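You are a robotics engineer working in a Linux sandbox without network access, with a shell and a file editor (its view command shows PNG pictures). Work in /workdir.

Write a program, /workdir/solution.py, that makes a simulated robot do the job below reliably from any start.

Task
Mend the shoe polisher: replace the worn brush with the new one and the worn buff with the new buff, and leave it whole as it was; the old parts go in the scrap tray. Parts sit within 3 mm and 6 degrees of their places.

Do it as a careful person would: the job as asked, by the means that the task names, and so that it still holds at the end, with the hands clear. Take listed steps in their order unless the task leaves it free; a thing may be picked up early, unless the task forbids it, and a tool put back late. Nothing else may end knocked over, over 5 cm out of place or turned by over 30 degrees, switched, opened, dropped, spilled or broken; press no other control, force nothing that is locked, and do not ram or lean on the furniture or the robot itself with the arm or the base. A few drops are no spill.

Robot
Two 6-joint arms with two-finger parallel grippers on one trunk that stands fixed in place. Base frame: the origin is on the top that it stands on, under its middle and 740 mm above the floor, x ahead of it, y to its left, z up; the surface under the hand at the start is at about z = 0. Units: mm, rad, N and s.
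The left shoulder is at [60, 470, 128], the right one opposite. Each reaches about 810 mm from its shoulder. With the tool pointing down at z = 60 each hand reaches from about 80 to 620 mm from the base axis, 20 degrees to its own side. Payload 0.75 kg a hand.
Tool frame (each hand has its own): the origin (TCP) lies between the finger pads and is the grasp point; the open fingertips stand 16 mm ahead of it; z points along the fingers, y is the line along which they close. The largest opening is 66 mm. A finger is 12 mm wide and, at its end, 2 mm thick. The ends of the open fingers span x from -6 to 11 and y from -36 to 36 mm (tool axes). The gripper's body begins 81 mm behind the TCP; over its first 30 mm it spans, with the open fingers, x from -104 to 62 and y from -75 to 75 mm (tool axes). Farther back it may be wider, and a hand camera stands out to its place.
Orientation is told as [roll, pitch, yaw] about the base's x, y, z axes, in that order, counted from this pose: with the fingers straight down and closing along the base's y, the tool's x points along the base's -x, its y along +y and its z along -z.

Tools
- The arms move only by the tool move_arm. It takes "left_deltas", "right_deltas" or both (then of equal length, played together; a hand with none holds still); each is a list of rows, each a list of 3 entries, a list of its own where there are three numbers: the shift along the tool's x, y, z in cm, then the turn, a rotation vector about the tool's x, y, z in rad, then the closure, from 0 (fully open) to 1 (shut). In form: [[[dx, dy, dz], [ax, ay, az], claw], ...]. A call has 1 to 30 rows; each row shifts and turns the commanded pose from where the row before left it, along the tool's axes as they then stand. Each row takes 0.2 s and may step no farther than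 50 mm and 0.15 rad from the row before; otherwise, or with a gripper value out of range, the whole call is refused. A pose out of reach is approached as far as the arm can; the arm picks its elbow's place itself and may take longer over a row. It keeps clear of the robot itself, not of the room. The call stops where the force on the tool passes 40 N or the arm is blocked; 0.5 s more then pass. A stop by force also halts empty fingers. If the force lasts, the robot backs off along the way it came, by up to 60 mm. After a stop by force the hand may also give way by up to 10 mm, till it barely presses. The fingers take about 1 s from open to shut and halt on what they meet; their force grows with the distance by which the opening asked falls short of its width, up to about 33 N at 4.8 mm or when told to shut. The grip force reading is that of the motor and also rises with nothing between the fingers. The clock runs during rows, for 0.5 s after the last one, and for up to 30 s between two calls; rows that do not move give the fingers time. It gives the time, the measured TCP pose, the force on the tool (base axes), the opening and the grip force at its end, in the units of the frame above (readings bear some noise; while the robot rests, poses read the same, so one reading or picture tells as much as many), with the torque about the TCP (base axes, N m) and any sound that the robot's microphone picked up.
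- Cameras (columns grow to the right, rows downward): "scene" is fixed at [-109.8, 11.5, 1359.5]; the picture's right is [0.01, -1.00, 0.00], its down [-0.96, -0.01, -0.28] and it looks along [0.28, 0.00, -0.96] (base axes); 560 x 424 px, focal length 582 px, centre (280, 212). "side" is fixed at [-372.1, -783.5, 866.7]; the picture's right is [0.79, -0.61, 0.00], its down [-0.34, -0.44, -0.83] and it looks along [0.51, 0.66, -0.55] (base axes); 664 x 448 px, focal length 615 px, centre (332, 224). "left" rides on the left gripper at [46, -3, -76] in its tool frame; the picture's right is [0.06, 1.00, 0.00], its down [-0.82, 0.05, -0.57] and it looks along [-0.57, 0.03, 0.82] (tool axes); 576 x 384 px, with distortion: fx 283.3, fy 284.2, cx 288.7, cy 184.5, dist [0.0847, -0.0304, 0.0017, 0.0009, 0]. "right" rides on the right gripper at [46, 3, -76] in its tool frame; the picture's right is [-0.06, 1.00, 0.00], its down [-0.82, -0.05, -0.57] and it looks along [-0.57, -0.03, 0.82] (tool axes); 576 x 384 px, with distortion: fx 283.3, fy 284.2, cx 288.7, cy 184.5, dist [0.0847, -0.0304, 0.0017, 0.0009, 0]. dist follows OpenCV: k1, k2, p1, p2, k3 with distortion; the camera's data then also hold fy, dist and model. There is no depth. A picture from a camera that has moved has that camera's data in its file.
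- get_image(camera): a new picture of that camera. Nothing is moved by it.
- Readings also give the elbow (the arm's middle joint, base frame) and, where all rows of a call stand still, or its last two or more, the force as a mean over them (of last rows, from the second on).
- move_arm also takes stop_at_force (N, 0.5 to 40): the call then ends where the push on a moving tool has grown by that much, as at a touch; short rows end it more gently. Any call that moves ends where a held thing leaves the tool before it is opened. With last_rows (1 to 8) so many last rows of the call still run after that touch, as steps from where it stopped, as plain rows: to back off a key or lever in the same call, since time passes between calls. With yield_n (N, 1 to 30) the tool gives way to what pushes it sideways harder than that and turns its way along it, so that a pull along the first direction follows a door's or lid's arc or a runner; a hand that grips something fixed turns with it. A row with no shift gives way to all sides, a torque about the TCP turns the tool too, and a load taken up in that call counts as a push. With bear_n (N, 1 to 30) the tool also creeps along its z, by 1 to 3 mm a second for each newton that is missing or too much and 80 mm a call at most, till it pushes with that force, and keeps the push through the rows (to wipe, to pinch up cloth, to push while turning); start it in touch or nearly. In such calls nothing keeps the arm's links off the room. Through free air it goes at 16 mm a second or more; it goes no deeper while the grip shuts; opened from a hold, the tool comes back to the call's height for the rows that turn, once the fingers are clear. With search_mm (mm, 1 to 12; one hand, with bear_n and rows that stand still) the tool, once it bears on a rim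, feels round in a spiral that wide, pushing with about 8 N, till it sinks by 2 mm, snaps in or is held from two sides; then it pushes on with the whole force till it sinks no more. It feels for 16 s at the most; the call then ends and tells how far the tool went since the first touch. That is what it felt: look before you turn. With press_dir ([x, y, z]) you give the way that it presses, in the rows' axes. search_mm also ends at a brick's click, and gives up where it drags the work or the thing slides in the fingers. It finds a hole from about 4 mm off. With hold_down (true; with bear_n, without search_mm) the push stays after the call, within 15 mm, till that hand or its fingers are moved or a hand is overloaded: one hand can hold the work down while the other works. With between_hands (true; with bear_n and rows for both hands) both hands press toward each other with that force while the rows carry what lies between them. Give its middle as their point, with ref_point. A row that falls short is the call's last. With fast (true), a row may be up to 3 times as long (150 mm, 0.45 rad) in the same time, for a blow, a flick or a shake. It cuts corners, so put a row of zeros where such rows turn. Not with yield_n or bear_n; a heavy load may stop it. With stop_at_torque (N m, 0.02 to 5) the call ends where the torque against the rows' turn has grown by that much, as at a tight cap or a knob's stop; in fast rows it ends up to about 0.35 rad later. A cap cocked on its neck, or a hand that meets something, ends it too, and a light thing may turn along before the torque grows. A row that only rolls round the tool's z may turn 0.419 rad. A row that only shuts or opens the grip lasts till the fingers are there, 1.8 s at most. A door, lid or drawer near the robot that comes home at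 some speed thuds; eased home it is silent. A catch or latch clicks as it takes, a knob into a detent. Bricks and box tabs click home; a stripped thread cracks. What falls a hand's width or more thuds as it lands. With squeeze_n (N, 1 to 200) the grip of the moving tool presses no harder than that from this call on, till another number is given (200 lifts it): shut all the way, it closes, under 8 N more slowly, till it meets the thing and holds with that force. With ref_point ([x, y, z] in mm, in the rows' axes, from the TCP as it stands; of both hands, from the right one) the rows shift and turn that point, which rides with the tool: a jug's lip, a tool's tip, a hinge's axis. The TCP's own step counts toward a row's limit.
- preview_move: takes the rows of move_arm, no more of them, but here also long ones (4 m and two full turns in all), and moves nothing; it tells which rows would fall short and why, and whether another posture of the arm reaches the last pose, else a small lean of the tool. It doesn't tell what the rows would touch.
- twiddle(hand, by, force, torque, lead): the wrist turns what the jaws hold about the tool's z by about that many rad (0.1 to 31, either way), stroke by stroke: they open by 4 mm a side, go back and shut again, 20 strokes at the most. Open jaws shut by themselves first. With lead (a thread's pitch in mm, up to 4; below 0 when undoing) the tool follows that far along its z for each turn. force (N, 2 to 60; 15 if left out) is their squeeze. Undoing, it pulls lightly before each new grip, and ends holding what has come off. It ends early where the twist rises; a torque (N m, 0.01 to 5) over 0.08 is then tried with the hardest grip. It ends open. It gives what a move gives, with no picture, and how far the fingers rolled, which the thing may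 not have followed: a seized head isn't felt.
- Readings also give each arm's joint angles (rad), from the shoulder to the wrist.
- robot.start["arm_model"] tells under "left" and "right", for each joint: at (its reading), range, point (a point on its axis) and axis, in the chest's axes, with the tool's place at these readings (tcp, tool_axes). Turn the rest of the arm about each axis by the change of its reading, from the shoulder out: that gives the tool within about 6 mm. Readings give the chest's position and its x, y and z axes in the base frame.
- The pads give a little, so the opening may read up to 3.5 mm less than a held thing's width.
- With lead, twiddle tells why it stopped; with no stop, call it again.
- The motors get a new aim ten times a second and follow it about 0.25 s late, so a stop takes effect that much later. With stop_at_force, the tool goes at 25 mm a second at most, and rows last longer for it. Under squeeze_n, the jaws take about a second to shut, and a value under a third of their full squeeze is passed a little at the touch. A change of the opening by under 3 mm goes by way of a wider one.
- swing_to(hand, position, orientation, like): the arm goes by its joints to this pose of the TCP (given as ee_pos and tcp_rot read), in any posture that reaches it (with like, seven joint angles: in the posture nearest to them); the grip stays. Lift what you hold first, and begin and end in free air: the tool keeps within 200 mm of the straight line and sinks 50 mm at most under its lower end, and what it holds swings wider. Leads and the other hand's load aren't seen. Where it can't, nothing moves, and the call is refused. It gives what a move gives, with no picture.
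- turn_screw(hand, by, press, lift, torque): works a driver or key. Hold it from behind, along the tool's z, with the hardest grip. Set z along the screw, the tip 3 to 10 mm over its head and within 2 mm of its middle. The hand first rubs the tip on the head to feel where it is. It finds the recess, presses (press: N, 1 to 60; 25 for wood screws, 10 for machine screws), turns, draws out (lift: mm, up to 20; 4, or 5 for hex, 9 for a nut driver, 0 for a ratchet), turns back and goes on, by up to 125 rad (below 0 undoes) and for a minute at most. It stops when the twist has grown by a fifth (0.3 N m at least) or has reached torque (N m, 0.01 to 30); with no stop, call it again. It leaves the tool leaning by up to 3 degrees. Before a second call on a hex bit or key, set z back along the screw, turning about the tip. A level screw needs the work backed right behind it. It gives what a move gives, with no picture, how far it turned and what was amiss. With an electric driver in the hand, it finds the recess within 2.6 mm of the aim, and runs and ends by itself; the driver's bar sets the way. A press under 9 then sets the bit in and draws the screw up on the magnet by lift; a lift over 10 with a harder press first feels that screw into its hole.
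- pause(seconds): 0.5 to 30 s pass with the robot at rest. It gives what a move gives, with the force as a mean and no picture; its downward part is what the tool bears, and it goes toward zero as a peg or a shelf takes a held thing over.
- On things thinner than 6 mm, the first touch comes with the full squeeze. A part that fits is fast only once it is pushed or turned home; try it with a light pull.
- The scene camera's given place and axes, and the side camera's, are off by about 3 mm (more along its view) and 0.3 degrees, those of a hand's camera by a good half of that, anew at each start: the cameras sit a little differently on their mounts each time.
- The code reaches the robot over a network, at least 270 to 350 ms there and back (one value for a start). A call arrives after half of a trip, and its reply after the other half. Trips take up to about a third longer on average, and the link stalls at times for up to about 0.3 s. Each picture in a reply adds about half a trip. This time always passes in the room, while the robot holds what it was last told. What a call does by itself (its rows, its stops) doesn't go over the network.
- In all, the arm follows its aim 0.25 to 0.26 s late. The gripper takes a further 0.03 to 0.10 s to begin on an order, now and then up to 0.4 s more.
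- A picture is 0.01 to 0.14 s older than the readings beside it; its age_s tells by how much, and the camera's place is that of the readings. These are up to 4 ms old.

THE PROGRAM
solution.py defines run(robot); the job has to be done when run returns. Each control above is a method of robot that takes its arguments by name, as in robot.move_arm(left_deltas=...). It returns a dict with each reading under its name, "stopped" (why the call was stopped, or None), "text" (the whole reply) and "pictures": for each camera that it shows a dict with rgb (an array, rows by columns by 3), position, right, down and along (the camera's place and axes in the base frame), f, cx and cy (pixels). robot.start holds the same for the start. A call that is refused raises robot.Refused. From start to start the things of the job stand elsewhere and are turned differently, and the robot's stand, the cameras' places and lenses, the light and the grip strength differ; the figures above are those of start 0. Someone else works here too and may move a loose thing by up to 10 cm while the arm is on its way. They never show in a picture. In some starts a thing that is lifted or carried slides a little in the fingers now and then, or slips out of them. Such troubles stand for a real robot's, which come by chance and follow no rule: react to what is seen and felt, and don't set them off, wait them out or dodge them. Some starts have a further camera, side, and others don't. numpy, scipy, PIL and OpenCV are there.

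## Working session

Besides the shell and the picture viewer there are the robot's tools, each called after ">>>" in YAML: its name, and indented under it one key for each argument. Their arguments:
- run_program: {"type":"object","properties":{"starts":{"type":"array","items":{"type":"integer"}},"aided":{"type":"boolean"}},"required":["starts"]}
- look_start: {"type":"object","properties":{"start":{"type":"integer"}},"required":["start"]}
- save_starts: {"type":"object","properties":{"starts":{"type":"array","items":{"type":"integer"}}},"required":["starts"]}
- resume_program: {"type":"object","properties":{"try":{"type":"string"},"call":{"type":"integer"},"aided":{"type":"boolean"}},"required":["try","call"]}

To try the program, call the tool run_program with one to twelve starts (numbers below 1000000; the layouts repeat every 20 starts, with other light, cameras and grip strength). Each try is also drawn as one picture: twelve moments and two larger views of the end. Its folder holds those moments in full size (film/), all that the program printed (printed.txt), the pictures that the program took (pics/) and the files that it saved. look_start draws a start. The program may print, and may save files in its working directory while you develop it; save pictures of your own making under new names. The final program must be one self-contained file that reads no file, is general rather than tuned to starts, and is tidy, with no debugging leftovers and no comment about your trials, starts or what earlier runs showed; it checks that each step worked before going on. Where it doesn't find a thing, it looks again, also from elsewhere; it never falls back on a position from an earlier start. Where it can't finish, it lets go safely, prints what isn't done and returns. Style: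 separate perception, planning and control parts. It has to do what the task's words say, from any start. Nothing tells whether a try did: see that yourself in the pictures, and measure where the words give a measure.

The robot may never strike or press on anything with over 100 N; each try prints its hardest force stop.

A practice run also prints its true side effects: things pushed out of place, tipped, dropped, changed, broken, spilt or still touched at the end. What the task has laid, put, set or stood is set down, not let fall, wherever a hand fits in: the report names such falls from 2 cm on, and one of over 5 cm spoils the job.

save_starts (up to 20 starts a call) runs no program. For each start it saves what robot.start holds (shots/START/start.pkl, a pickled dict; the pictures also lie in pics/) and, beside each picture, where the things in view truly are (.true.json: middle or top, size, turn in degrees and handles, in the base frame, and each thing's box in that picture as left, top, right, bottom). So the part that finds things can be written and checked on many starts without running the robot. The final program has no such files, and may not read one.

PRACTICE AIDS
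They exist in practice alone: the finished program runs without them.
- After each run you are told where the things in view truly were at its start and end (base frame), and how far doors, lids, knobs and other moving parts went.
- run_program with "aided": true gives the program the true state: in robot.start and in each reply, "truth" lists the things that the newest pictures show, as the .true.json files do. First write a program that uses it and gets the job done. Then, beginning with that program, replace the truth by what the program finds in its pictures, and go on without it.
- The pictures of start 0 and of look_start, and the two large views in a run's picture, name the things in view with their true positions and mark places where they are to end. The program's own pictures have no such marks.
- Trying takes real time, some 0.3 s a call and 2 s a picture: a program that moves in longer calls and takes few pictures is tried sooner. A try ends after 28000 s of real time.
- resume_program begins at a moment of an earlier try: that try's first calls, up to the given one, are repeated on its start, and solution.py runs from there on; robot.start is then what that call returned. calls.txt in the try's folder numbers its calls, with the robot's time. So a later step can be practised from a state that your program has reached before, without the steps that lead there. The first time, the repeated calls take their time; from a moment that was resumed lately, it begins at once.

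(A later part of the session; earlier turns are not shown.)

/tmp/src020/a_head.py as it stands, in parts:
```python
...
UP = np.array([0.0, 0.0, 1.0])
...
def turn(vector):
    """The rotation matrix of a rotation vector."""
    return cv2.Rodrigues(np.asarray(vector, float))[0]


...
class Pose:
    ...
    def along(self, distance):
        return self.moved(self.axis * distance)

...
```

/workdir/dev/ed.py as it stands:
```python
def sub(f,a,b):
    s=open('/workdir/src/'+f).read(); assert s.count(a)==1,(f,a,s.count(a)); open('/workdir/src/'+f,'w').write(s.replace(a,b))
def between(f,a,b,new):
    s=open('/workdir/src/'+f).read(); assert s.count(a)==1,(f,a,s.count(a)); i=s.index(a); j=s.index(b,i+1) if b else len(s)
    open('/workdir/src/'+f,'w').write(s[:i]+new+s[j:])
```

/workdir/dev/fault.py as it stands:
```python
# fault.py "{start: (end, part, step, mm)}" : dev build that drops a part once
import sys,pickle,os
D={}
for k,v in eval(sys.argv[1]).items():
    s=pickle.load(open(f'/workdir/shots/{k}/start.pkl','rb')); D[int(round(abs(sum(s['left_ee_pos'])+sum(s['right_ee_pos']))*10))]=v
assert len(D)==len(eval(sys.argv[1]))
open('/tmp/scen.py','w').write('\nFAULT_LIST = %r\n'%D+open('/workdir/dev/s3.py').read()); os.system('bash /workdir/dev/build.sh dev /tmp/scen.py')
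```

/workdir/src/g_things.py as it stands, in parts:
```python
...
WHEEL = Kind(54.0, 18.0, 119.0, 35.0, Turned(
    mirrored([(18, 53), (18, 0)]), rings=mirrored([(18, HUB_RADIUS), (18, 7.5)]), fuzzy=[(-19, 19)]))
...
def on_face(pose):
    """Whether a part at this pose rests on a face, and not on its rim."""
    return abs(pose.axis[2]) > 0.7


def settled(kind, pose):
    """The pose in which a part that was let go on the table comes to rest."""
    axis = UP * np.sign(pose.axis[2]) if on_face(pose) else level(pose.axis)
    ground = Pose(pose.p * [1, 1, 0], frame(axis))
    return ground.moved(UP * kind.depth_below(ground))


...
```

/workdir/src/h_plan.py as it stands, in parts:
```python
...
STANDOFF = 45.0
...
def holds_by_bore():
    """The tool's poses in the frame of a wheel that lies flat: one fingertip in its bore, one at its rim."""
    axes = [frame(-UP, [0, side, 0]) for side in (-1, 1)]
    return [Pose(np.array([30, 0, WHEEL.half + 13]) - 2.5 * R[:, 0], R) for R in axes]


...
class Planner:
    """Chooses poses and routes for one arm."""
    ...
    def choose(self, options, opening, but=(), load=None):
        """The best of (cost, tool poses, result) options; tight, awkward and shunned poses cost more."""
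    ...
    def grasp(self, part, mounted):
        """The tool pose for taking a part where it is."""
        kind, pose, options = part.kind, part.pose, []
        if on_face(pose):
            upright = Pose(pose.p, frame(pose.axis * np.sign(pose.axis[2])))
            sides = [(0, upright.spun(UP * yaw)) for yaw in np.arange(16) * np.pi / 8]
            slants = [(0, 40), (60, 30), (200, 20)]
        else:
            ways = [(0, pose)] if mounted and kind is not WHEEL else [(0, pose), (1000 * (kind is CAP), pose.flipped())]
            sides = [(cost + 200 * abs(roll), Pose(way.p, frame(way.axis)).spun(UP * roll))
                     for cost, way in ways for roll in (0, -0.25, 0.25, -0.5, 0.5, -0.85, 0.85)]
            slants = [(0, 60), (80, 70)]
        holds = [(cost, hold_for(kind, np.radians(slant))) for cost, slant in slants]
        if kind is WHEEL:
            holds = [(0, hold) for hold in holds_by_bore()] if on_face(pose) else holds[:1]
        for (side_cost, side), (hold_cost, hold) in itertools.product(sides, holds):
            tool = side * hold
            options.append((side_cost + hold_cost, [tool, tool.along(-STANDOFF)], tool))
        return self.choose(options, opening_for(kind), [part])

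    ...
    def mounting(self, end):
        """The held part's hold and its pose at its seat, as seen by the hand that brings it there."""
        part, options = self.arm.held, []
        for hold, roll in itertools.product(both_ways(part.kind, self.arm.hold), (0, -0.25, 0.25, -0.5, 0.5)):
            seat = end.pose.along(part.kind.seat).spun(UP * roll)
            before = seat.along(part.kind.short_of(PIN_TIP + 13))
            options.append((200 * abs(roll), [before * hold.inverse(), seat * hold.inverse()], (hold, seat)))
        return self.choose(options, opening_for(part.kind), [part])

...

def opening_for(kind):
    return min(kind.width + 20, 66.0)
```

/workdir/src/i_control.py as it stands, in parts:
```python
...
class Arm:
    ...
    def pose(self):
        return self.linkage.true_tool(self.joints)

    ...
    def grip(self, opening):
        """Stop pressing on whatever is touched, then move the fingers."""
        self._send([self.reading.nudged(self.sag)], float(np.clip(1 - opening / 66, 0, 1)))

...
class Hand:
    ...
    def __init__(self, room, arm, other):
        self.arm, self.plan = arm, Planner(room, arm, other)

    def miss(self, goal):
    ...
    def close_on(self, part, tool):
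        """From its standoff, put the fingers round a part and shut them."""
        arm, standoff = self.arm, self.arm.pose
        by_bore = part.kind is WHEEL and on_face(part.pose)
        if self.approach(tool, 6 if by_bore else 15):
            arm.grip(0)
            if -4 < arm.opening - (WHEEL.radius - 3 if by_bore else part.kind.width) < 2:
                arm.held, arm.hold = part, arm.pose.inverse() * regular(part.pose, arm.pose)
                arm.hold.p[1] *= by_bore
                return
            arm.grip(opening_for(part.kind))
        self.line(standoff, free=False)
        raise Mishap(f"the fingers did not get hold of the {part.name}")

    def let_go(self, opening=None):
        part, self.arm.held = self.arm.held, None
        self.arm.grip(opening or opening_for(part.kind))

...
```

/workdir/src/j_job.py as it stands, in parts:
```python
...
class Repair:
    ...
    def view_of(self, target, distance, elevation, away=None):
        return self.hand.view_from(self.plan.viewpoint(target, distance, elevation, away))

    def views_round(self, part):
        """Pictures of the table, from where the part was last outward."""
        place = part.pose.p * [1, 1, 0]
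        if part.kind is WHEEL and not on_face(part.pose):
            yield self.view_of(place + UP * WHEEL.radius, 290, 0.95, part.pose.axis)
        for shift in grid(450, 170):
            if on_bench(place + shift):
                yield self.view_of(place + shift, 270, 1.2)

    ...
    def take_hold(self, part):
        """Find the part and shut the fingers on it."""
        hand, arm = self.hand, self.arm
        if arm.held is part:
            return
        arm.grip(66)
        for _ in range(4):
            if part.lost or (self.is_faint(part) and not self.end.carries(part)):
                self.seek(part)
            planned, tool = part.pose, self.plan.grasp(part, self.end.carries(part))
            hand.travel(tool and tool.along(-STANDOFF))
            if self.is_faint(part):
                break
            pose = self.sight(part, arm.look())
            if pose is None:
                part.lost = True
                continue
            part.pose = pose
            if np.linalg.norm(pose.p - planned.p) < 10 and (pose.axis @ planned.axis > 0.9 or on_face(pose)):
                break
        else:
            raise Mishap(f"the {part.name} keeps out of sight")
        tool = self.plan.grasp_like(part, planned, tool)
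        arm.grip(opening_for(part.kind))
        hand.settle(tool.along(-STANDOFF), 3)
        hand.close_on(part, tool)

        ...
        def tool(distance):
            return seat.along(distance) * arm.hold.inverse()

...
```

>>> run_program:
  starts: [0,6,8,9,13,14]
  aided: true

```text
start 0: the program ran to its end; ended at 413 s after 188 calls; force stops 0; side effects: none; picture: runs/025_start0/film.png
truly, at the start (base frame, mm): new brush middle [403.0, 326.0, 63.0], turned 5.0 degrees; shaft spacer middle [235.0, 170.0, 95.0], turned 90.0 degrees; new buff middle [274.0, -289.0, 63.0], turned 31.0 degrees; shaft spacer middle [235.0, -120.0, 95.0], turned -90.0 degrees; end cap middle [235.0, 190.0, 95.0], turned 90.0 degrees; end cap middle [235.0, -140.0, 95.0], turned 90.0 degrees; worn brush middle [235.0, 144.0, 95.0], turned 90.0 degrees; worn buff middle [235.0, -94.0, 95.0], turned -90.0 degrees; scrap tray top [405.0, 25.0, 4.0], turned -90.0 degrees; scrap tray middle [405.0, 25.0, 15.0], turned -90.0 degrees; wheel cradle middle [403.0, 326.0, 13.0], turned -85.0 degrees; wheel cradle middle [274.0, -289.0, 13.0], turned -59.0 degrees; leaflet middle [584.0, 25.0, 133.0], turned -90.0 degrees; shoe nozzle middle [301.0, 535.0, 43.0], turned -90.0 degrees; short air tube middle [410.0, 535.0, 45.0], turned -90.0 degrees
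truly, at the end (base frame, mm): new brush middle [235.0, 144.0, 95.0], turned 0.0 degrees; shaft spacer middle [235.0, 170.0, 95.0], turned 0.0 degrees; new buff middle [274.0, -289.0, 63.0], turned 31.0 degrees; shaft spacer middle [235.0, -120.0, 95.0], turned -90.0 degrees; end cap middle [235.0, 190.0, 95.0], turned 180.0 degrees; end cap middle [235.0, -140.0, 95.0], turned 90.0 degrees; worn brush middle [404.0, 68.0, 22.0], turned 43.0 degrees; worn buff middle [235.0, -94.0, 95.0], turned -90.0 degrees; scrap tray top [405.0, 25.0, 4.0], turned -90.0 degrees; shoe nozzle middle [301.0, 535.0, 43.0], turned -90.0 degrees; short air tube middle [410.0, 535.0, 45.0], turned -90.0 degrees; shoe nozzle middle [301.0, 615.0, 43.0], turned -90.0 degrees; long air tube middle [410.0, 615.0, 70.0], turned -90.0 degrees; timer knob middle [195.0, 535.0, 9.0], turned -90.0 degrees; wheel cradle middle [274.0, -289.0, 13.0], turned -59.0 degrees; wheel cradle middle [403.0, 326.0, 13.0], turned -85.0 degrees
Trying again: the worn brush slipped out of the fingers.
DONE

start 6: the program ran to its end; ended at 440 s after 201 calls; force stops 0; side effects: none; picture: runs/025_start6/film.png
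truly, at the start (base frame, mm): new brush middle [360.0, 342.0, 63.0], turned 1.0 degrees; shaft spacer middle [285.0, 120.0, 95.0], turned 90.0 degrees; new buff middle [425.0, -354.0, 63.0], turned 29.0 degrees; shaft spacer middle [285.0, -170.0, 95.0], turned -90.0 degrees; end cap middle [285.0, 140.0, 95.0], turned 90.0 degrees; end cap middle [285.0, -190.0, 95.0], turned 90.0 degrees; worn brush middle [285.0, 94.0, 95.0], turned 90.0 degrees; worn buff middle [285.0, -144.0, 95.0], turned -90.0 degrees; scrap tray top [439.0, -125.0, 4.0], turned -86.0 degrees; scrap tray middle [439.0, -125.0, 15.0], turned -86.0 degrees; wheel cradle middle [360.0, 342.0, 13.0], turned -89.0 degrees; wheel cradle middle [425.0, -354.0, 13.0], turned -61.0 degrees; leaflet middle [637.0, -37.0, 133.0], turned -91.0 degrees
truly, at the end (base frame, mm): new brush middle [360.0, 342.0, 63.0], turned 1.0 degrees; shaft spacer middle [285.0, 120.0, 95.0], turned 90.0 degrees; new buff middle [285.0, -144.0, 95.0], turned -180.0 degrees; shaft spacer middle [285.0, -169.0, 95.0], turned 180.0 degrees; end cap middle [285.0, 140.0, 95.0], turned 90.0 degrees; end cap middle [285.0, -190.0, 95.0], turned 0.0 degrees; worn brush middle [285.0, 94.0, 95.0], turned 90.0 degrees; worn buff middle [443.0, -192.0, 22.0], turned -23.0 degrees; scrap tray top [439.0, -125.0, 4.0], turned -86.0 degrees; shoe nozzle middle [351.0, 485.0, 43.0], turned -90.0 degrees; shoe nozzle middle [351.0, 565.0, 43.0], turned -90.0 degrees; timer knob middle [245.0, 485.0, 9.0], turned -90.0 degrees; short air tube middle [460.0, 485.0, 45.0], turned -90.0 degrees; long air tube middle [460.0, 565.0, 70.0], turned -90.0 degrees; wheel cradle middle [360.0, 342.0, 13.0], turned -89.0 degrees; scent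 cartridge middle [245.0, 565.0, 20.0], turned -90.0 degrees
Trying again: the worn buff slipped out of the fingers.
Trying again: the worn buff slipped out of the fingers.
DONE

start 8: the program ran to its end; ended at 570 s after 232 calls; force stops 0; side effects: worn wheel left was dropped, not set down; picture: runs/025_start8/film.png
truly, at the start (base frame, mm): new brush middle [280.0, 312.0, 63.0], turned 39.0 degrees; shaft spacer middle [235.0, 170.0, 95.0], turned 90.0 degrees; new buff middle [401.0, -284.0, 63.0], turned -27.0 degrees; shaft spacer middle [235.0, -120.0, 95.0], turned -90.0 degrees; end cap middle [235.0, 190.0, 95.0], turned 90.0 degrees; end cap middle [235.0, -140.0, 95.0], turned 90.0 degrees; worn brush middle [235.0, 144.0, 95.0], turned 90.0 degrees; worn buff middle [235.0, -94.0, 95.0], turned -90.0 degrees; scrap tray top [405.0, 25.0, 4.0], turned -90.0 degrees; wheel cradle middle [280.0, 312.0, 13.0], turned -51.0 degrees; scrap tray middle [405.0, 25.0, 15.0], turned -90.0 degrees; leaflet middle [588.0, 30.0, 133.0], turned -91.0 degrees; wheel cradle middle [401.0, -284.0, 13.0], turned -117.0 degrees; shoe nozzle middle [301.0, 535.0, 43.0], turned -90.0 degrees
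truly, at the end (base frame, mm): new brush middle [235.0, 144.0, 95.0], turned 180.0 degrees; shaft spacer middle [235.0, 169.0, 95.0], turned 180.0 degrees; new buff middle [401.0, -284.0, 63.0], turned -27.0 degrees; shaft spacer middle [235.0, -120.0, 95.0], turned -90.0 degrees; end cap middle [63.0, 203.0, 12.0], turned 167.0 degrees; end cap middle [235.0, -140.0, 95.0], turned 90.0 degrees; worn brush middle [117.0, 246.0, 18.0], turned 147.0 degrees; worn buff middle [235.0, -94.0, 95.0], turned -90.0 degrees; scrap tray top [405.0, 25.0, 4.0], turned -90.0 degrees; shoe nozzle middle [301.0, 535.0, 43.0], turned -90.0 degrees; short air tube middle [410.0, 535.0, 45.0], turned -90.0 degrees; shoe nozzle middle [301.0, 615.0, 43.0], turned -90.0 degrees; long air tube middle [410.0, 615.0, 70.0], turned -90.0 degrees; wheel cradle middle [279.0, 313.0, 13.0], turned -50.0 degrees; timer knob middle [195.0, 535.0, 9.0], turned -90.0 degrees; wheel cradle middle [401.0, -284.0, 13.0], turned -117.0 degrees
Trying again: the worn brush slipped out of the fingers.
Not done: laying the worn brush in the tray, because the worn brush is nowhere to be seen.
FAILED the brush cap is nowhere to be seen

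start 9: the program ran to its end; ended at 446 s after 213 calls; force stops 0; side effects: none; picture: runs/025_start9/film.png
truly, at the start (base frame, mm): new brush middle [384.0, 216.0, 63.0], turned -26.0 degrees; shaft spacer middle [285.0, 20.0, 95.0], turned 90.0 degrees; new buff middle [480.0, -425.0, 63.0], turned -22.0 degrees; shaft spacer middle [285.0, -270.0, 95.0], turned -90.0 degrees; end cap middle [285.0, 40.0, 95.0], turned 90.0 degrees; end cap middle [285.0, -290.0, 95.0], turned 90.0 degrees; worn brush middle [285.0, -6.0, 95.0], turned 90.0 degrees; worn buff middle [285.0, -244.0, 95.0], turned -90.0 degrees; scrap tray top [455.0, -125.0, 4.0], turned -90.0 degrees; shoe nozzle middle [351.0, 465.0, 43.0], turned -90.0 degrees; shoe nozzle middle [351.0, 385.0, 43.0], turned -90.0 degrees; long air tube middle [460.0, 465.0, 70.0], turned -90.0 degrees; scent cartridge middle [245.0, 465.0, 20.0], turned -90.0 degrees; timer knob middle [245.0, 385.0, 9.0], turned -90.0 degrees; short air tube middle [460.0, 385.0, 45.0], turned -90.0 degrees; shoe dryer base middle [350.0, 695.0, 38.0], turned -90.0 degrees
truly, at the end (base frame, mm): 
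Trying again: the new brush slipped out of the fingers.
Trying again: the fingers did not get hold of the new brush.
Trying again: the fingers did not get hold of the new brush.
Trying again: the fingers did not get hold of the new brush.
Trying again: the fingers did not get hold of the new brush.
Trying again: something lies under the new brush.
Trying again: the new brush lay flat and had to be stood up.
Trying again: the fingers did not get hold of the new brush.
Trying again: the fingers did not get hold of the new brush.
FAILED the new brush could not be handled

start 13: the program ran to its end; ended at 369 s after 163 calls; force stops 0; side effects: none; picture: runs/025_start13/film.png
truly, at the start (base frame, mm): new brush middle [262.0, 226.0, 63.0], turned 19.0 degrees; shaft spacer middle [235.0, 70.0, 95.0], turned 90.0 degrees; new buff middle [322.0, -363.0, 63.0], turned 38.0 degrees; shaft spacer middle [235.0, -220.0, 95.0], turned -90.0 degrees; end cap middle [235.0, 90.0, 95.0], turned 90.0 degrees; end cap middle [235.0, -240.0, 95.0], turned 90.0 degrees; worn brush middle [235.0, 44.0, 95.0], turned 90.0 degrees; worn buff middle [235.0, -194.0, 95.0], turned -90.0 degrees; scrap tray top [405.0, -75.0, 4.0], turned -90.0 degrees; wheel cradle middle [262.0, 226.0, 13.0], turned -71.0 degrees; scrap tray middle [405.0, -75.0, 15.0], turned -90.0 degrees; wheel cradle middle [322.0, -363.0, 13.0], turned -52.0 degrees; leaflet middle [591.0, -128.0, 133.0], turned -91.0 degrees; shoe nozzle middle [301.0, 435.0, 43.0], turned -90.0 degrees
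truly, at the end (base frame, mm): new brush middle [235.0, 44.0, 95.0], turned 180.0 degrees; shaft spacer middle [235.0, 69.0, 95.0], turned 180.0 degrees; new buff middle [322.0, -363.0, 63.0], turned 38.0 degrees; shaft spacer middle [235.0, -220.0, 95.0], turned -90.0 degrees; end cap middle [235.0, 90.0, 95.0], turned 180.0 degrees; end cap middle [235.0, -240.0, 95.0], turned 90.0 degrees; worn brush middle [404.0, -3.0, 22.0], turned 92.0 degrees; worn buff middle [235.0, -194.0, 95.0], turned -90.0 degrees; scrap tray top [405.0, -75.0, 4.0], turned -90.0 degrees; shoe nozzle middle [301.0, 435.0, 43.0], turned -90.0 degrees; shoe nozzle middle [301.0, 515.0, 43.0], turned -90.0 degrees; long air tube middle [410.0, 515.0, 70.0], turned -90.0 degrees; short air tube middle [410.0, 435.0, 45.0], turned -90.0 degrees; scent cartridge middle [195.0, 515.0, 20.0], turned -90.0 degrees; timer knob middle [195.0, 435.0, 9.0], turned -90.0 degrees; wheel cradle middle [322.0, -363.0, 13.0], turned -52.0 degrees
DONE

start 14: the program ran to its end; ended at 399 s after 189 calls; force stops 0; side effects: none; picture: runs/025_start14/film.png
truly, at the start (base frame, mm): new brush middle [398.0, 375.0, 63.0], turned -35.0 degrees; shaft spacer middle [285.0, 170.0, 95.0], turned 90.0 degrees; new buff middle [323.0, -285.0, 63.0], turned -7.0 degrees; shaft spacer middle [285.0, -120.0, 95.0], turned -90.0 degrees; end cap middle [285.0, 190.0, 95.0], turned 90.0 degrees; end cap middle [285.0, -140.0, 95.0], turned 90.0 degrees; worn brush middle [285.0, 144.0, 95.0], turned 90.0 degrees; worn buff middle [285.0, -94.0, 95.0], turned -90.0 degrees; scrap tray top [425.0, 75.0, 4.0], turned 97.0 degrees; scrap tray middle [425.0, 75.0, 15.0], turned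 97.0 degrees; wheel cradle middle [398.0, 375.0, 13.0], turned -125.0 degrees; wheel cradle middle [323.0, -285.0, 13.0], turned -97.0 degrees; leaflet middle [638.0, 54.0, 133.0], turned -88.0 degrees; shoe nozzle middle [351.0, 535.0, 43.0], turned -90.0 degrees
truly, at the end (base frame, mm): new brush middle [398.0, 375.0, 63.0], turned -35.0 degrees; shaft spacer middle [285.0, 170.0, 95.0], turned 90.0 degrees; new buff middle [285.0, -94.0, 95.0], turned -180.0 degrees; shaft spacer middle [285.0, -119.0, 95.0], turned 0.0 degrees; end cap middle [285.0, 190.0, 95.0], turned 90.0 degrees; end cap middle [285.0, -140.0, 95.0], turned 0.0 degrees; worn brush middle [285.0, 144.0, 95.0], turned 90.0 degrees; worn buff middle [436.0, -10.0, 22.0], turned 96.0 degrees; scrap tray top [425.0, 75.0, 4.0], turned 97.0 degrees; shoe nozzle middle [351.0, 535.0, 43.0], turned -90.0 degrees; timer knob middle [245.0, 535.0, 9.0], turned -90.0 degrees; shoe nozzle middle [351.0, 615.0, 43.0], turned -90.0 degrees; wheel cradle middle [398.0, 375.0, 13.0], turned -125.0 degrees; short air tube middle [460.0, 535.0, 45.0], turned -90.0 degrees; wheel cradle middle [322.0, -284.0, 13.0], turned -98.0 degrees; scent cartridge middle [245.0, 615.0, 20.0], turned -90.0 degrees
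Trying again: the new buff slipped out of the fingers.
DONE
```

```bash
cd /workdir; sed -n 14,140p runs/025_start8/trace.txt | grep -v "lim 1[25]" | cut -c1-230
```

```text
    way [0. 0. 0.]
#43 park brush cap
    shaft #46 fit 0.65 L234 P[233.3 187.6  94.8] a[  0. 100.   0.] d[-0.2 -0.  -1. ] 0.2deg
    closed #50 brush cap w 27.0 miss [0.5 1.  0. ] q [ 0.8 -0.2  2.3  0.5  0.7 -1.1]
      #51 l lim 30 F [3.3, -3.2, -0.1] w 27.0 ['heard: pop']
    hand #53 fit 0.76 L172 P[100.1 226.9  40.8] a[33.  0. 95.] d[ 1.1 -0.3 -1.3] 0.1deg
      #54 l lim 8 F [-0.9, -1.9, 1.9] w 27.0 
      #55 l lim 8 F [-0.8, -1.0, 2.2] w 27.0 
    set_down P[ 96.3 226.1  14.8] a[34.  0. 94.] gap -1.2 q [ 2.   0.1  2.4 -0.8  1.1 -0.6]
    rest #58 fit 0.60 L198 P[ 93.3 226.3  11.3] a[ -1.  -0. 100.] d[-3.   0.3 -0.7] 0.4deg
#58 park brush spacer
    shaft #62 fit 0.78 L492 P[233.1 169.8  95.4] a[  1. 100.   0.] d[ 0.4 -0.2  0.7] 0.2deg
    closed #67 brush spacer w 41.0 miss [-1.4  1.2  1. ] q [ 0.9 -0.2  2.3  0.5  0.7 -1.1]
      #68 l lim 30 F [1.5, -4.1, -0.8] w 41.0 
    hand #71 fit 0.54 L539 P[ 46.5 149.   35.8] a[ 27. -17.  95.] d[ 0.4 -0.5 -2.4] 0.3deg
      #72 l lim 8 F [-1.5, -0.6, 2.4] w 41.0 
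      #73 l lim 8 F [0.6, -0.4, 3.0] w 41.0 
    set_down P[ 46.5 149.2  13.1] a[ 30. -16.  94.] gap -0.6 q [ 2.   0.2  2.3 -1.   0.9 -0.9]
    rest #76 fit 0.68 L457 P[ 44.9 149.4   7.7] a[ -1.   1. 100.] d[-1.6  0.2  0.7] 0.5deg
#76 make_way new brush
    way [0. 0. 0.]
#77 scrap worn brush
    closed #85 worn brush w 33.5 miss [-0.5  0.6  0.2] q [ 1.1  0.1  1.8 -0.   1.3  1.1]
      #86 l lim 30 F [1.4, -5.0, -0.2] w 33.5 
      #87 l lim None F [-2.2, 2.5, -2.6] w 48.6 ['heard: thud']
INJECTED P[233.7 217.4  94.6] a[  1. 100.  -0.] w 0.0
   truth worn brush [205.0, 276.0, 56.0] yaw 99.0 tilt 90
!! #91 Trying again: the worn brush slipped out of the fingers.
#91 scrap worn brush
#92 seek worn brush
    strays(w) #94
    strays(w) #96
    strays(w) #98
    strays(w) #100
    strays(w) #102
    strays(w) #104
    strays(w) #106
    strays(w) #108
    strays(w) #110
    strays(w) #112
    strays(w) #114
    strays(w) #117
    strays(w) #119
    strays(w) #121
    strays(w) #124
    strays(w) #127
    strays(w) #129
    strays(w) #131
    strays(w) #133
    strays(w) #135 fit 0.46 L112 P[ 528.4 -194.    36.8] a[ 53.  83. -19.]
    strays(w) #138
!! #138 Not done: laying the worn brush in the tray, because the worn brush is nowhere to be seen.
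#138 mount new brush
    figure brown #143 fit 0.74 L6487 P[277.6 313.4  62.5] a[-64.  77.   0.] [-0.   2.8  0. ]
    closed #147 new brush w 33.5 miss [ 0.4 -0.3  0.7] q [ 0.6 -0.2  2.2 -0.   1.1  1.3]
    hand #150 fit 0.69 L132 P[232.7 222.9 105.7] a[  0. 100.   0.] d[-0.2  0.8 -0. ] 0.2deg
      #158 l lim None F [0.4, -1.6, 1.0] w 33.5 ['the left tool went since the first touch: [-1.7, -49.9, 0.9]', 'stopped in row 1 (left hand): it sank and bears again, or is held from two sides']
    pushed True [-0.1  0.   0.7] sag [ -0.9  -4.    4.9 -24.7  24.4   2.8]
    figure brown #161 fit 0.86 L5997 P[234.6 142.4  95. ] a[  5. 100.  -0.] [ 1.4 -1.6  0. ]
#162 mount brush spacer
    rest #166 fit 0.82 L440 P[ 44.9 149.8   7.8] a[  1.  -0. 100.] d[0.  0.4 0.1] 0.9deg
    closed #171 brush spacer w 41.3 miss [ 0.3  0.5 -0.4] q [ 1.9  0.2  2.3 -0.7  0.8 -1.1]
    hand #175 fit 0.69 L414 P[229.  210.2 108.3] a[ -0. 100.   0.] d[-2.1 -0.8  0.2] 0.1deg
    pushed False [ 0.1  0.7 10.5] sag [ 0.2  2.3  0.7  6.3 -4.   0.9]
    hand #183 fit 0.71 L415 P[232.4 214.7  96.3] a[  1. 100.  -0.] d[ 0.7 -0.6  0.3] 0.1deg
    pushed True [0.2 0.  0.1] sag [-0.1 -2.3  1.3  3.8 -2.3  0. ]
    shaft #192 fit 0.84 L472 P[233.2 169.7  95.4] a[  0. 100.  -0.] d[ 0.4 -0.1  0.6] 0.1deg
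#192 mount brush cap
    rest #196 fit 0.05 L203 P[ 81.6 218.3  11.3] a[ -1.  -0. 100.] d[-11.7  -8.    0.1] 0.0deg
#196 seek brush cap
    strays #198 fit 0.44 L115 P[ 61.4 203.8  12. ] a[ -0.   0. 100.] fit 0.32 L119 P[ 61.7 205.4  14. ] a[16. 99.  0.] fit 0.23 L117 P[ 56.5 195.3  14. ] a[67. 74. -0.]
    strays #200 fit 0.00 L149 P[14.4 82.  14. ] a[  0. 100.   0.] fit 0.00 L149 P[18.1 82.5 14. ] a[92. 38.  0.] fit 0.00 L150 P[34.5 93.  14. ] a[  0. 100.   0.]
    strays #202 fit 0.44 L77 P[193.5 535.4  12. ] a[ -0.  -0. 100.] fit 0.44 L77 P[193.5 535.4  12. ] a[ -0.  -0. 100.] fit 0.42 L84 P[ 62.7 212.3  14. ] a[ -0. 100.   0.]
    strays #204 fit 0.33 L85 P[466.4 147.8  14. ] a[ -5. 100.  -0.] fit 0.33 L87 P[466.6 147.5  13.9] a[-16.  99.   0.] fit 0.24 L87 P[460.2 151.5  14. ] a[-97.  24.   0.]
    strays #206 fit 0.33 L85 P[ 352. -115.   12.] a[ -0.  -0. 100.] fit 0.31 L84 P[ 350.1 -111.2   14. ] a[-40.  92.  -0.] fit 0.30 L86 P[ 347.9 -106.4   18. ] a[-39.  92.  -0.]
    strays #208 fit 0.31 L39 P[458.5 153.4  16. ] a[  0.   0. 100.] fit 0.27 L35 P[461.1 146.9  18. ] a[ -1. 100.   0.] fit 0.00 L103 P[159.1 220.6  14. ] a[92. 38.  0.]
    strays #210 fit 0.00 L151 P[-45.5 -57.6  14. ] a[100.   0.   0.] fit 0.00 L153 P[-36.5 -57.1  14. ] a[100.   0.   0.] fit 0.00 L152 P[-35.3 -57.   14. ] a[100.   0.   0.]
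    strays #213 fit 0.35 L83 P[192.3 533.6  12. ] a[ -0.  -0. 100.] fit 0.35 L83 P[192.3 533.6  12. ] a[ -0.  -0. 100.] fit 0.24 L85 P[191.3 533.7  14. ] a[100.  -2.  -0.]
    strays #216 fit 0.27 L55 P[463.5  92.2  14. ] a[ -5. 100.   0.] fit 0.26 L108 P[461.2 146.5  18. ] a[ -3. 100.   0.] fit 0.25 L103 P[460.8 151.3  12. ] a[  0.   0. 100.]
    strays #218 fit 0.36 L68 P[ 358.1 -115.3   14. ] a[100.  -0.  -0.] fit 0.32 L69 P[ 355.7 -112.3   18. ] a[99. 12.  0.] fit 0.24 L68 P[ 355.7 -107.1   18. ] a[-41.  91.  -0.]
    strays #221 fit 0.55 L64 P[195.4 534.9  12. ] a[  0.  -0. 100.] fit 0.36 L75 P[196.6 535.7  14. ] a[41. 91. -0.] fit 0.22 L145 P[195.8 617.   14. ] a[100.   7.  -0.]
    rest #223 fit 0.24 L226 P[194.7 535.9  12. ] a[  0.  -0. 100.] d[-0.8  1.  -0. ] 0.1deg
    confirm False P[195.4 534.9  12. ] a[  0.  -0. 100.]
    strays #225 fit 0.32 L161 P[461.4 154.6  14. ] a[100.  -3.  -0.] fit 0.30 L158 P[458.3 154.7  14. ] a[100.  -2.   0.] fit 0.29 L149 P[465.3 153.   14. ] a[  0. 100.  -0.]
    strays #227 fit 0.08 L55 P[430.  163.1  18. ] a[94. 35.  0.] fit 0.06 L37 P[436.5 162.1  18. ] a[92. 39. -0.] fit 0.02 L104 P[401.4 169.3  14. ] a[93. 37.  0.]
    strays #229 fit 0.31 L157 P[ 349.7 -115.9   12. ] a[ -0.  -0. 100.] fit 0.28 L161 P[ 349.3 -111.9   14. ] a[ -8. 100.  -0.] fit 0.28 L163 P[ 348.9 -106.6   18. ] a[ -8. 100.  -0.]
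    strays #231 fit 0.00 L142 P[394.3 503.6  14. ] a[38. 92.  0.] fit 0.00 L152 P[398.5 501.4  14. ] a[38. 92.  0.] fit 0.00 L148 P[397.1 532.6  14. ] a[-92.  38.   0.]
!! #231 FAILED the brush cap is nowhere to be seen
real 677
```

View /workdir/runs/025_start8/film.png

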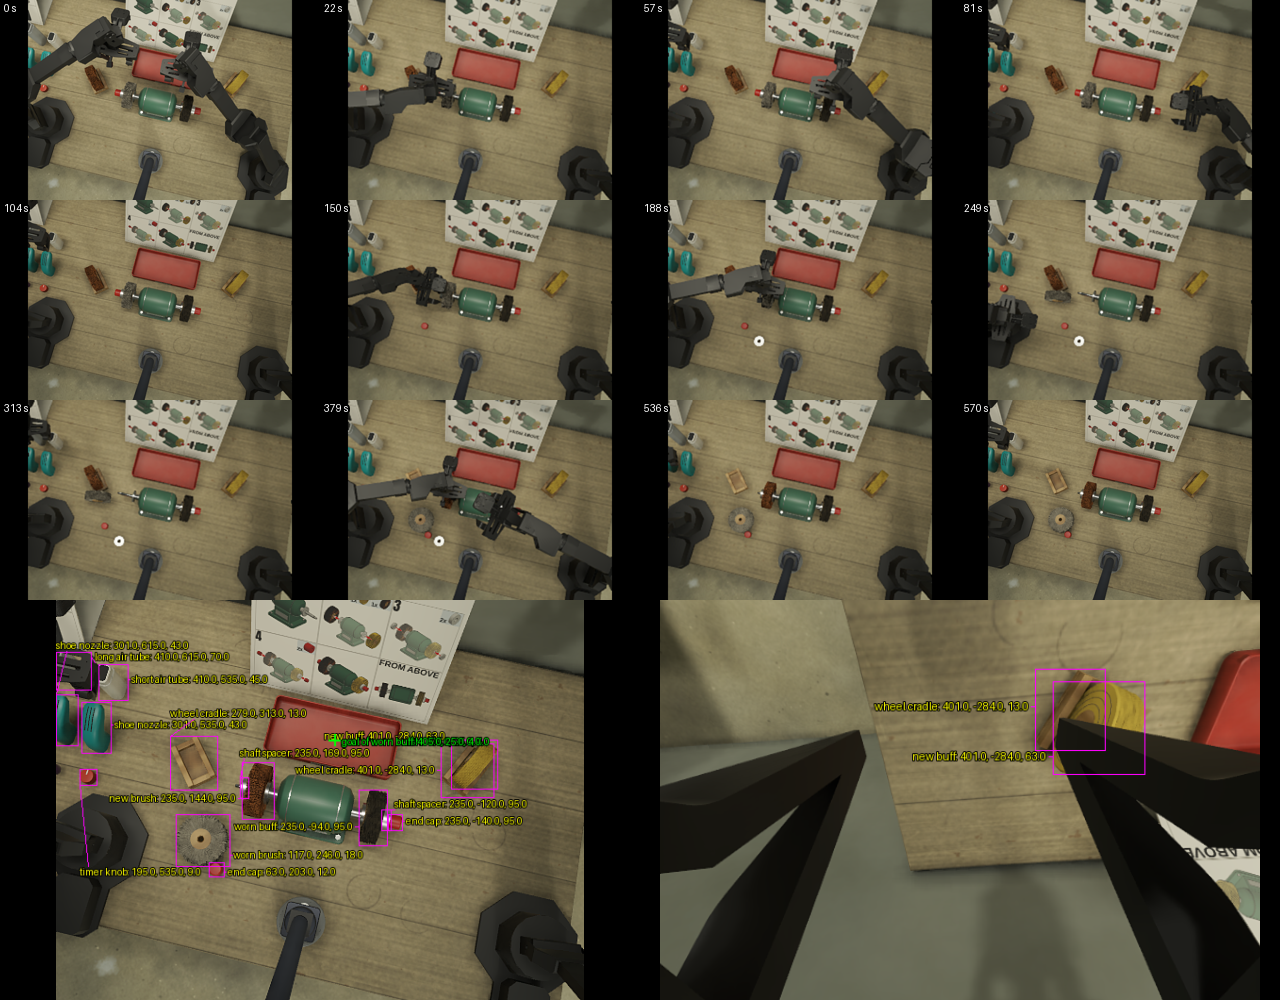

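```bash
cd /workdir; grep "INJECT" -A90 runs/025_start9/trace.txt | cut -c1-200; grep "INJECT" -A14 runs/025_start14/trace.txt | cut -c1-200
```

```text
INJECTED P[382.5 213.4  89.5] a[47. 88. -0.] w 0.0
   truth new brush [314.0, 173.0, 32.0] yaw 97.0 tilt 164
!! #109 Trying again: the new brush slipped out of the fingers.
#109 mount new brush
#111 seek new brush
    strays(w) #113
    figure brown #113 fit 0.22 L8665 P[306.8 175.5  62.5] a[42. 91.  0.] [-10.7  26.5   0. ]
    strays(w) #115 fit 0.61 L122 P[461.4 -52.   23.9] a[  1.  -1. 100.] fit 0.57 L78 P[469.4 -59.8  47.4] a[-69.  68. -27.] fit 0.00 L0 P[481.  -71.2   4.6] a[  2.  -0. 100.]
    figure brown #115 fit 0.54 L7615 P[315.  166.6  62.5] a[-58.  81.   0.] [-6.6  8.5  0. ]
    strays(w) #117 fit 0.66 L448 P[316.8 170.5  31.7] a[-13. -25.  96.] fit 0.65 L208 P[320.8 151.7  51.6] a[-37.  91. -20.] fit 0.24 L97 P[473.  -78.8  54.5] a[-44.  52. -73.] fit 0.17 L260 P[460.5 -
    confirm True P[315.  166.6  62.5] a[-58.  81.   0.]
    rest #119 fit 0.70 L368 P[316.6 171.1  32.3] a[-13. -24.  96.] d[-0.1  0.7  0.5] 0.2deg
      #121 l lim 6 F [0.1, -0.2, 2.6] w 55.0 
      #122 l lim 6 F [0.4, -1.0, 1.9] w 55.0 ['stopped in row 3 (left hand): FORCE']
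!! #123 Trying again: the fingers did not get hold of the new brush.
#123 mount new brush
    rest #127 fit 0.69 L370 P[316.3 170.8  32.3] a[-13. -25.  96.] d[-0.3 -0.3  0.1] 0.2deg
      #130 l lim 6 F [0.8, -0.5, 1.6] w 55.0 
      #131 l lim 6 F [-1.6, 0.6, -0.1] w 55.2 ['stopped in row 3 (left hand): FORCE']
!! #132 Trying again: the fingers did not get hold of the new brush.
#132 mount new brush
    rest #136 fit 0.72 L371 P[317.2 172.5  32.4] a[-12. -25.  96.] d[ 0.8  1.7 -0.4] 0.2deg
      #138 l lim 6 F [-0.2, -0.9, 1.0] w 55.0 
      #139 l lim 6 F [-1.4, 1.1, 0.4] w 55.2 ['stopped in row 3 (left hand): FORCE']
!! #140 Trying again: the fingers did not get hold of the new brush.
#140 mount new brush
    rest #145 fit 0.73 L379 P[316.4 171.9  32.9] a[-12. -25.  96.] d[-0.7 -0.4  0.7] 0.0deg
      #147 l lim 6 F [0.1, -1.1, 1.9] w 55.0 
      #148 l lim 6 F [-0.9, 0.4, 0.0] w 55.0 ['stopped in row 3 (left hand): FORCE']
!! #149 Trying again: the fingers did not get hold of the new brush.
#149 mount new brush
    rest #153 fit 0.78 L358 P[317.1 171.7  32.6] a[-13. -25.  96.] d[ 0.6 -0.2 -0.3] 0.3deg
      #155 l lim 6 F [0.1, -0.9, 1.8] w 55.0 
      #156 l lim 6 F [-0.2, -0.4, 5.7] w 55.2 
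    closed #160 new brush w 52.3 miss [0.6 0.8 3.5] q [ 1.   0.4  1.6 -0.3  1.2  2.2]
      #164 l lim 8 F [1.5, -2.3, -0.3] w 52.1 ['stopped in row 3 (left hand): FORCE']
      #165 l lim 8 F [0.1, -1.2, 1.7] w 52.1 ['stopped in row 5 (left hand): FORCE']
!! #166 Trying again: something lies under the new brush.
#166 mount new brush
      #169 l lim 8 F [-3.0, -0.3, 1.4] w 52.1 
      #170 l lim 8 F [-3.3, 1.2, 8.7] w 51.8 
    set_down P[204.5 255.8  56.9] a[50. 86. 12.] gap 1.1 q [ 0.1  0.3  2.5  1.1  1.6 -1.3]
!! #172 Trying again: the new brush lay flat and had to be stood up.
#172 mount new brush
    figure brown #176 fit -0.04 L7446 P[206.3 278.4  54. ] a[70. 71.  0.] [ 1.8 22.6  0. ]
#176 seek new brush
    strays(w) #178
    figure brown #178 fit 0.28 L10238 P[197.  353.6  62.5] a[96. 29.  0.] [10.7 23.9  0. ]
    figure brown #178 fit 0.05 L7807 P[359.5 285.3  62.5] a[91. 42.  0.] [-15.4  52.5   0. ]
    strays(w) #180 fit 0.58 L85 P[450.1 -37.9  30.5] a[  2.  -3. 100.] fit 0.51 L63 P[457.3 -48.   60.9] a[-43.  55. -71.] fit 0.00 L0 P[487.2 -82.8   6.3] a[  1.  -0. 100.] fit 0.00 L0 P[495.2 -92.6 
    figure brown #180 fit 0.28 L7864 P[180.7 339.5  62.5] a[-93.  36.   0.] [-5.1 21.9  0. ]
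    figure brown #180 fit -0.03 L5241 P[385.4  23.2  62.5] a[77. 64.  0.] [ 15.7 -62.2   0. ]
    strays(w) #182
    figure brown #182 fit 0.17 L14912 P[146.8 346.9  62.5] a[-98.  20.   0.] [-7.4 34.9  0. ]
    strays(w) #184
    strays(w) #186
    figure brown #186 fit 0.49 L9719 P[168.1 366.3  62.5] a[-33.  94.   0.] [17.5  7.6  0. ]
    strays(w) #188 fit 0.45 L372 P[185.3 326.   32.6] a[-61.  77.  17.] fit 0.41 L331 P[182.1 330.4   7.2] a[ -6.  -7. 100.] fit 0.23 L86 P[398.   -9.5  98.4] a[-12.  42.  90.]
    figure brown #188 fit 0.46 L18802 P[165.  370.4  62.5] a[-32.  95.   0.] [-3.1  4.1  0. ]
    confirm False P[168.1 366.3  62.5] a[-33.  94.   0.]
    strays(w) #190
    strays(w) #192
    strays(w) #194
    figure brown #194 fit 0.48 L10737 P[151.7 354.8  62.5] a[-71.  70.   0.] [-21.1 -14.7   0. ]
    strays(w) #196 fit 0.58 L349 P[179.2 334.5  18.6] a[  0.  -0. 100.] fit 0.48 L337 P[192.5 323.   31. ] a[-74.  65.  17.]
    confirm True P[151.7 354.8  62.5] a[-71.  70.   0.]
    rest #198 fit 0.70 L345 P[178.2 333.   18.8] a[  0.  -0. 100.] d[-1.  -1.4  0.2] 0.2deg
      #201 l lim 6 F [0.4, -0.9, 1.9] w 55.0 
      #202 l lim 6 F [1.2, -0.1, -0.5] w 55.0 ['stopped in row 3 (left hand): FORCE']
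!! #203 Trying again: the fingers did not get hold of the new brush.
#203 mount new brush
    rest #207 fit 0.71 L357 P[178.5 333.1  18.5] a[  0.  -0. 100.] d[ 0.2  0.1 -0.3] 0.1deg
      #209 l lim 6 F [0.3, -0.5, 2.4] w 55.0 
      #210 l lim 6 F [1.2, -3.6, -0.9] w 55.0 ['stopped in row 3 (left hand): FORCE']
!! #211 Trying again: the fingers did not get hold of the new brush.
!! #211 FAILED the new brush could not be handled
real 532
INJECTED P[ 322.1 -286.    62.5] a[16. 99.  0.] w 0.0
   truth new buff [322.0, -281.0, 63.0] yaw -10.0 tilt 90
!! #116 Trying again: the new buff slipped out of the fingers.
#116 mount new buff
#118 seek new buff
    strays(w) #120
    figure yellow #120 fit 0.86 L7997 P[ 320.1 -280.    62.5] a[17. 99.  0.] [3.6 6.1 0. ]
    strays(w) #122
    figure yellow #122 fit 0.85 L17170 P[ 320.  -280.1   62.5] a[17. 98.  0.] [-0.1 -0.   0. ]
    confirm True P[ 320.1 -280.    62.5] a[17. 99.  0.]
    figure yellow #125 fit 0.71 L6665 P[ 323.9 -282.2   62.5] a[14. 99.  0.] [ 3.9 -2.1  0. ]
      #128 r lim 15 F [0.7, 0.5, 2.4] w 54.9 
      #129 r lim 15 F [0.4, 0.1, 1.5] w 54.9 
    closed #130 new buff w 33.7 miss [-0.1  0.3  1. ] q [ 0.6 -0.   2.   0.   1.2 -2.3]
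    hand #134 fit 0.63 L131 P[ 285.6 -172.2  107.7] a[   0. -100.    1.] d[ 0.4 -2.9  0. ] 0.1deg
```

```bash
cd /workdir; grep -n "opening_for" src/* dev/tail.py dev/mock.py; cat > /tmp/e.py <<'E'
exec(open('/workdir/dev/ed.py').read())
between('h_plan.py','def opening_for(kind):',None,'''def opening_for(part):
    """How wide the fingers are opened to go round a part."""
    return 61.0 if lies_flat(part) else part.kind.width + 20
''')
sub('h_plan.py','''            options.append((side_cost + hold_cost, [tool, tool.along(-STANDOFF)], tool))
        return self.choose(options, opening_for(kind), [part])''','''            options.append((side_cost + hold_cost, [tool, tool.along(-STANDOFF)], tool))
        return self.choose(options, opening_for(part), [part])''')
sub('h_plan.py','opening_for(part.kind)','opening_for(part)')
sub('h_plan.py','opening_for(kind)','opening_for(part)')
sub('h_plan.py','np.array([30, 0, WHEEL.half + 13])','np.array([33, 0, WHEEL.half + 13])')
sub('g_things.py','''def settled(kind, pose):''','''def lies_flat(part):
    """Whether the part is a wheel on its face, which can only be taken by its bore and its rim."""
    return part.kind is WHEEL and on_face(part.pose)


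def settled(kind, pose):''')
sub('i_control.py','''        self.arm, self.plan = arm, Planner(room, arm, other)
''','''        self.arm, self.plan, self.gape = arm, Planner(room, arm, other), 66.0
''')
sub('i_control.py','''        arm, standoff = self.arm, self.arm.pose
        by_bore = part.kind is WHEEL and on_face(part.pose)
''','''        arm, standoff, by_bore = self.arm, self.arm.pose, lies_flat(part)
        self.gape = opening_for(part)
''')
sub('i_control.py','''            arm.grip(opening_for(part.kind))
''','''            arm.grip(self.gape)
''')
sub('i_control.py','''        part, self.arm.held = self.arm.held, None
        self.arm.grip(opening or opening_for(part.kind))''','''        self.arm.held = None
        self.arm.grip(opening or self.gape)''')
sub('i_control.py','(WHEEL.radius - 3 if by_bore','(WHEEL.radius - 2 if by_bore')
sub('j_job.py','opening_for(part.kind)','opening_for(part)')
sub('j_job.py','''            yield self.view_of(place + UP * WHEEL.radius, 290, 0.95, part.pose.axis)
''','''            for yaw, elevation in ((0, 0.95), (1.6, 0.8), (-1.6, 0.8), (0.8, 0.7), (-0.8, 0.7)):
                yield self.view_of(place + UP * WHEEL.radius, 290, elevation, turn(UP * yaw) @ part.pose.axis)
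''')
E
python3 /tmp/e.py; python3 dev/fault.py "{8:(0,'worn','scrap',110),9:(0,'new','mount',200),5:(1,'new','mount',250),7:(0,'new','mount',120)}"
```

```text
src/h_plan.py:322:        return self.choose(options, opening_for(kind), [part])
src/h_plan.py:337:        return self.choose(options, opening_for(part.kind), [part])
src/h_plan.py:365:        return self.choose(options, opening_for(kind), [part])
src/h_plan.py:402:def opening_for(kind):
src/i_control.py:161:            arm.grip(opening_for(part.kind))
src/i_control.py:167:        self.arm.grip(opening or opening_for(part.kind))
src/j_job.py:323:        arm.grip(opening_for(part.kind))
2188 solution.py
```

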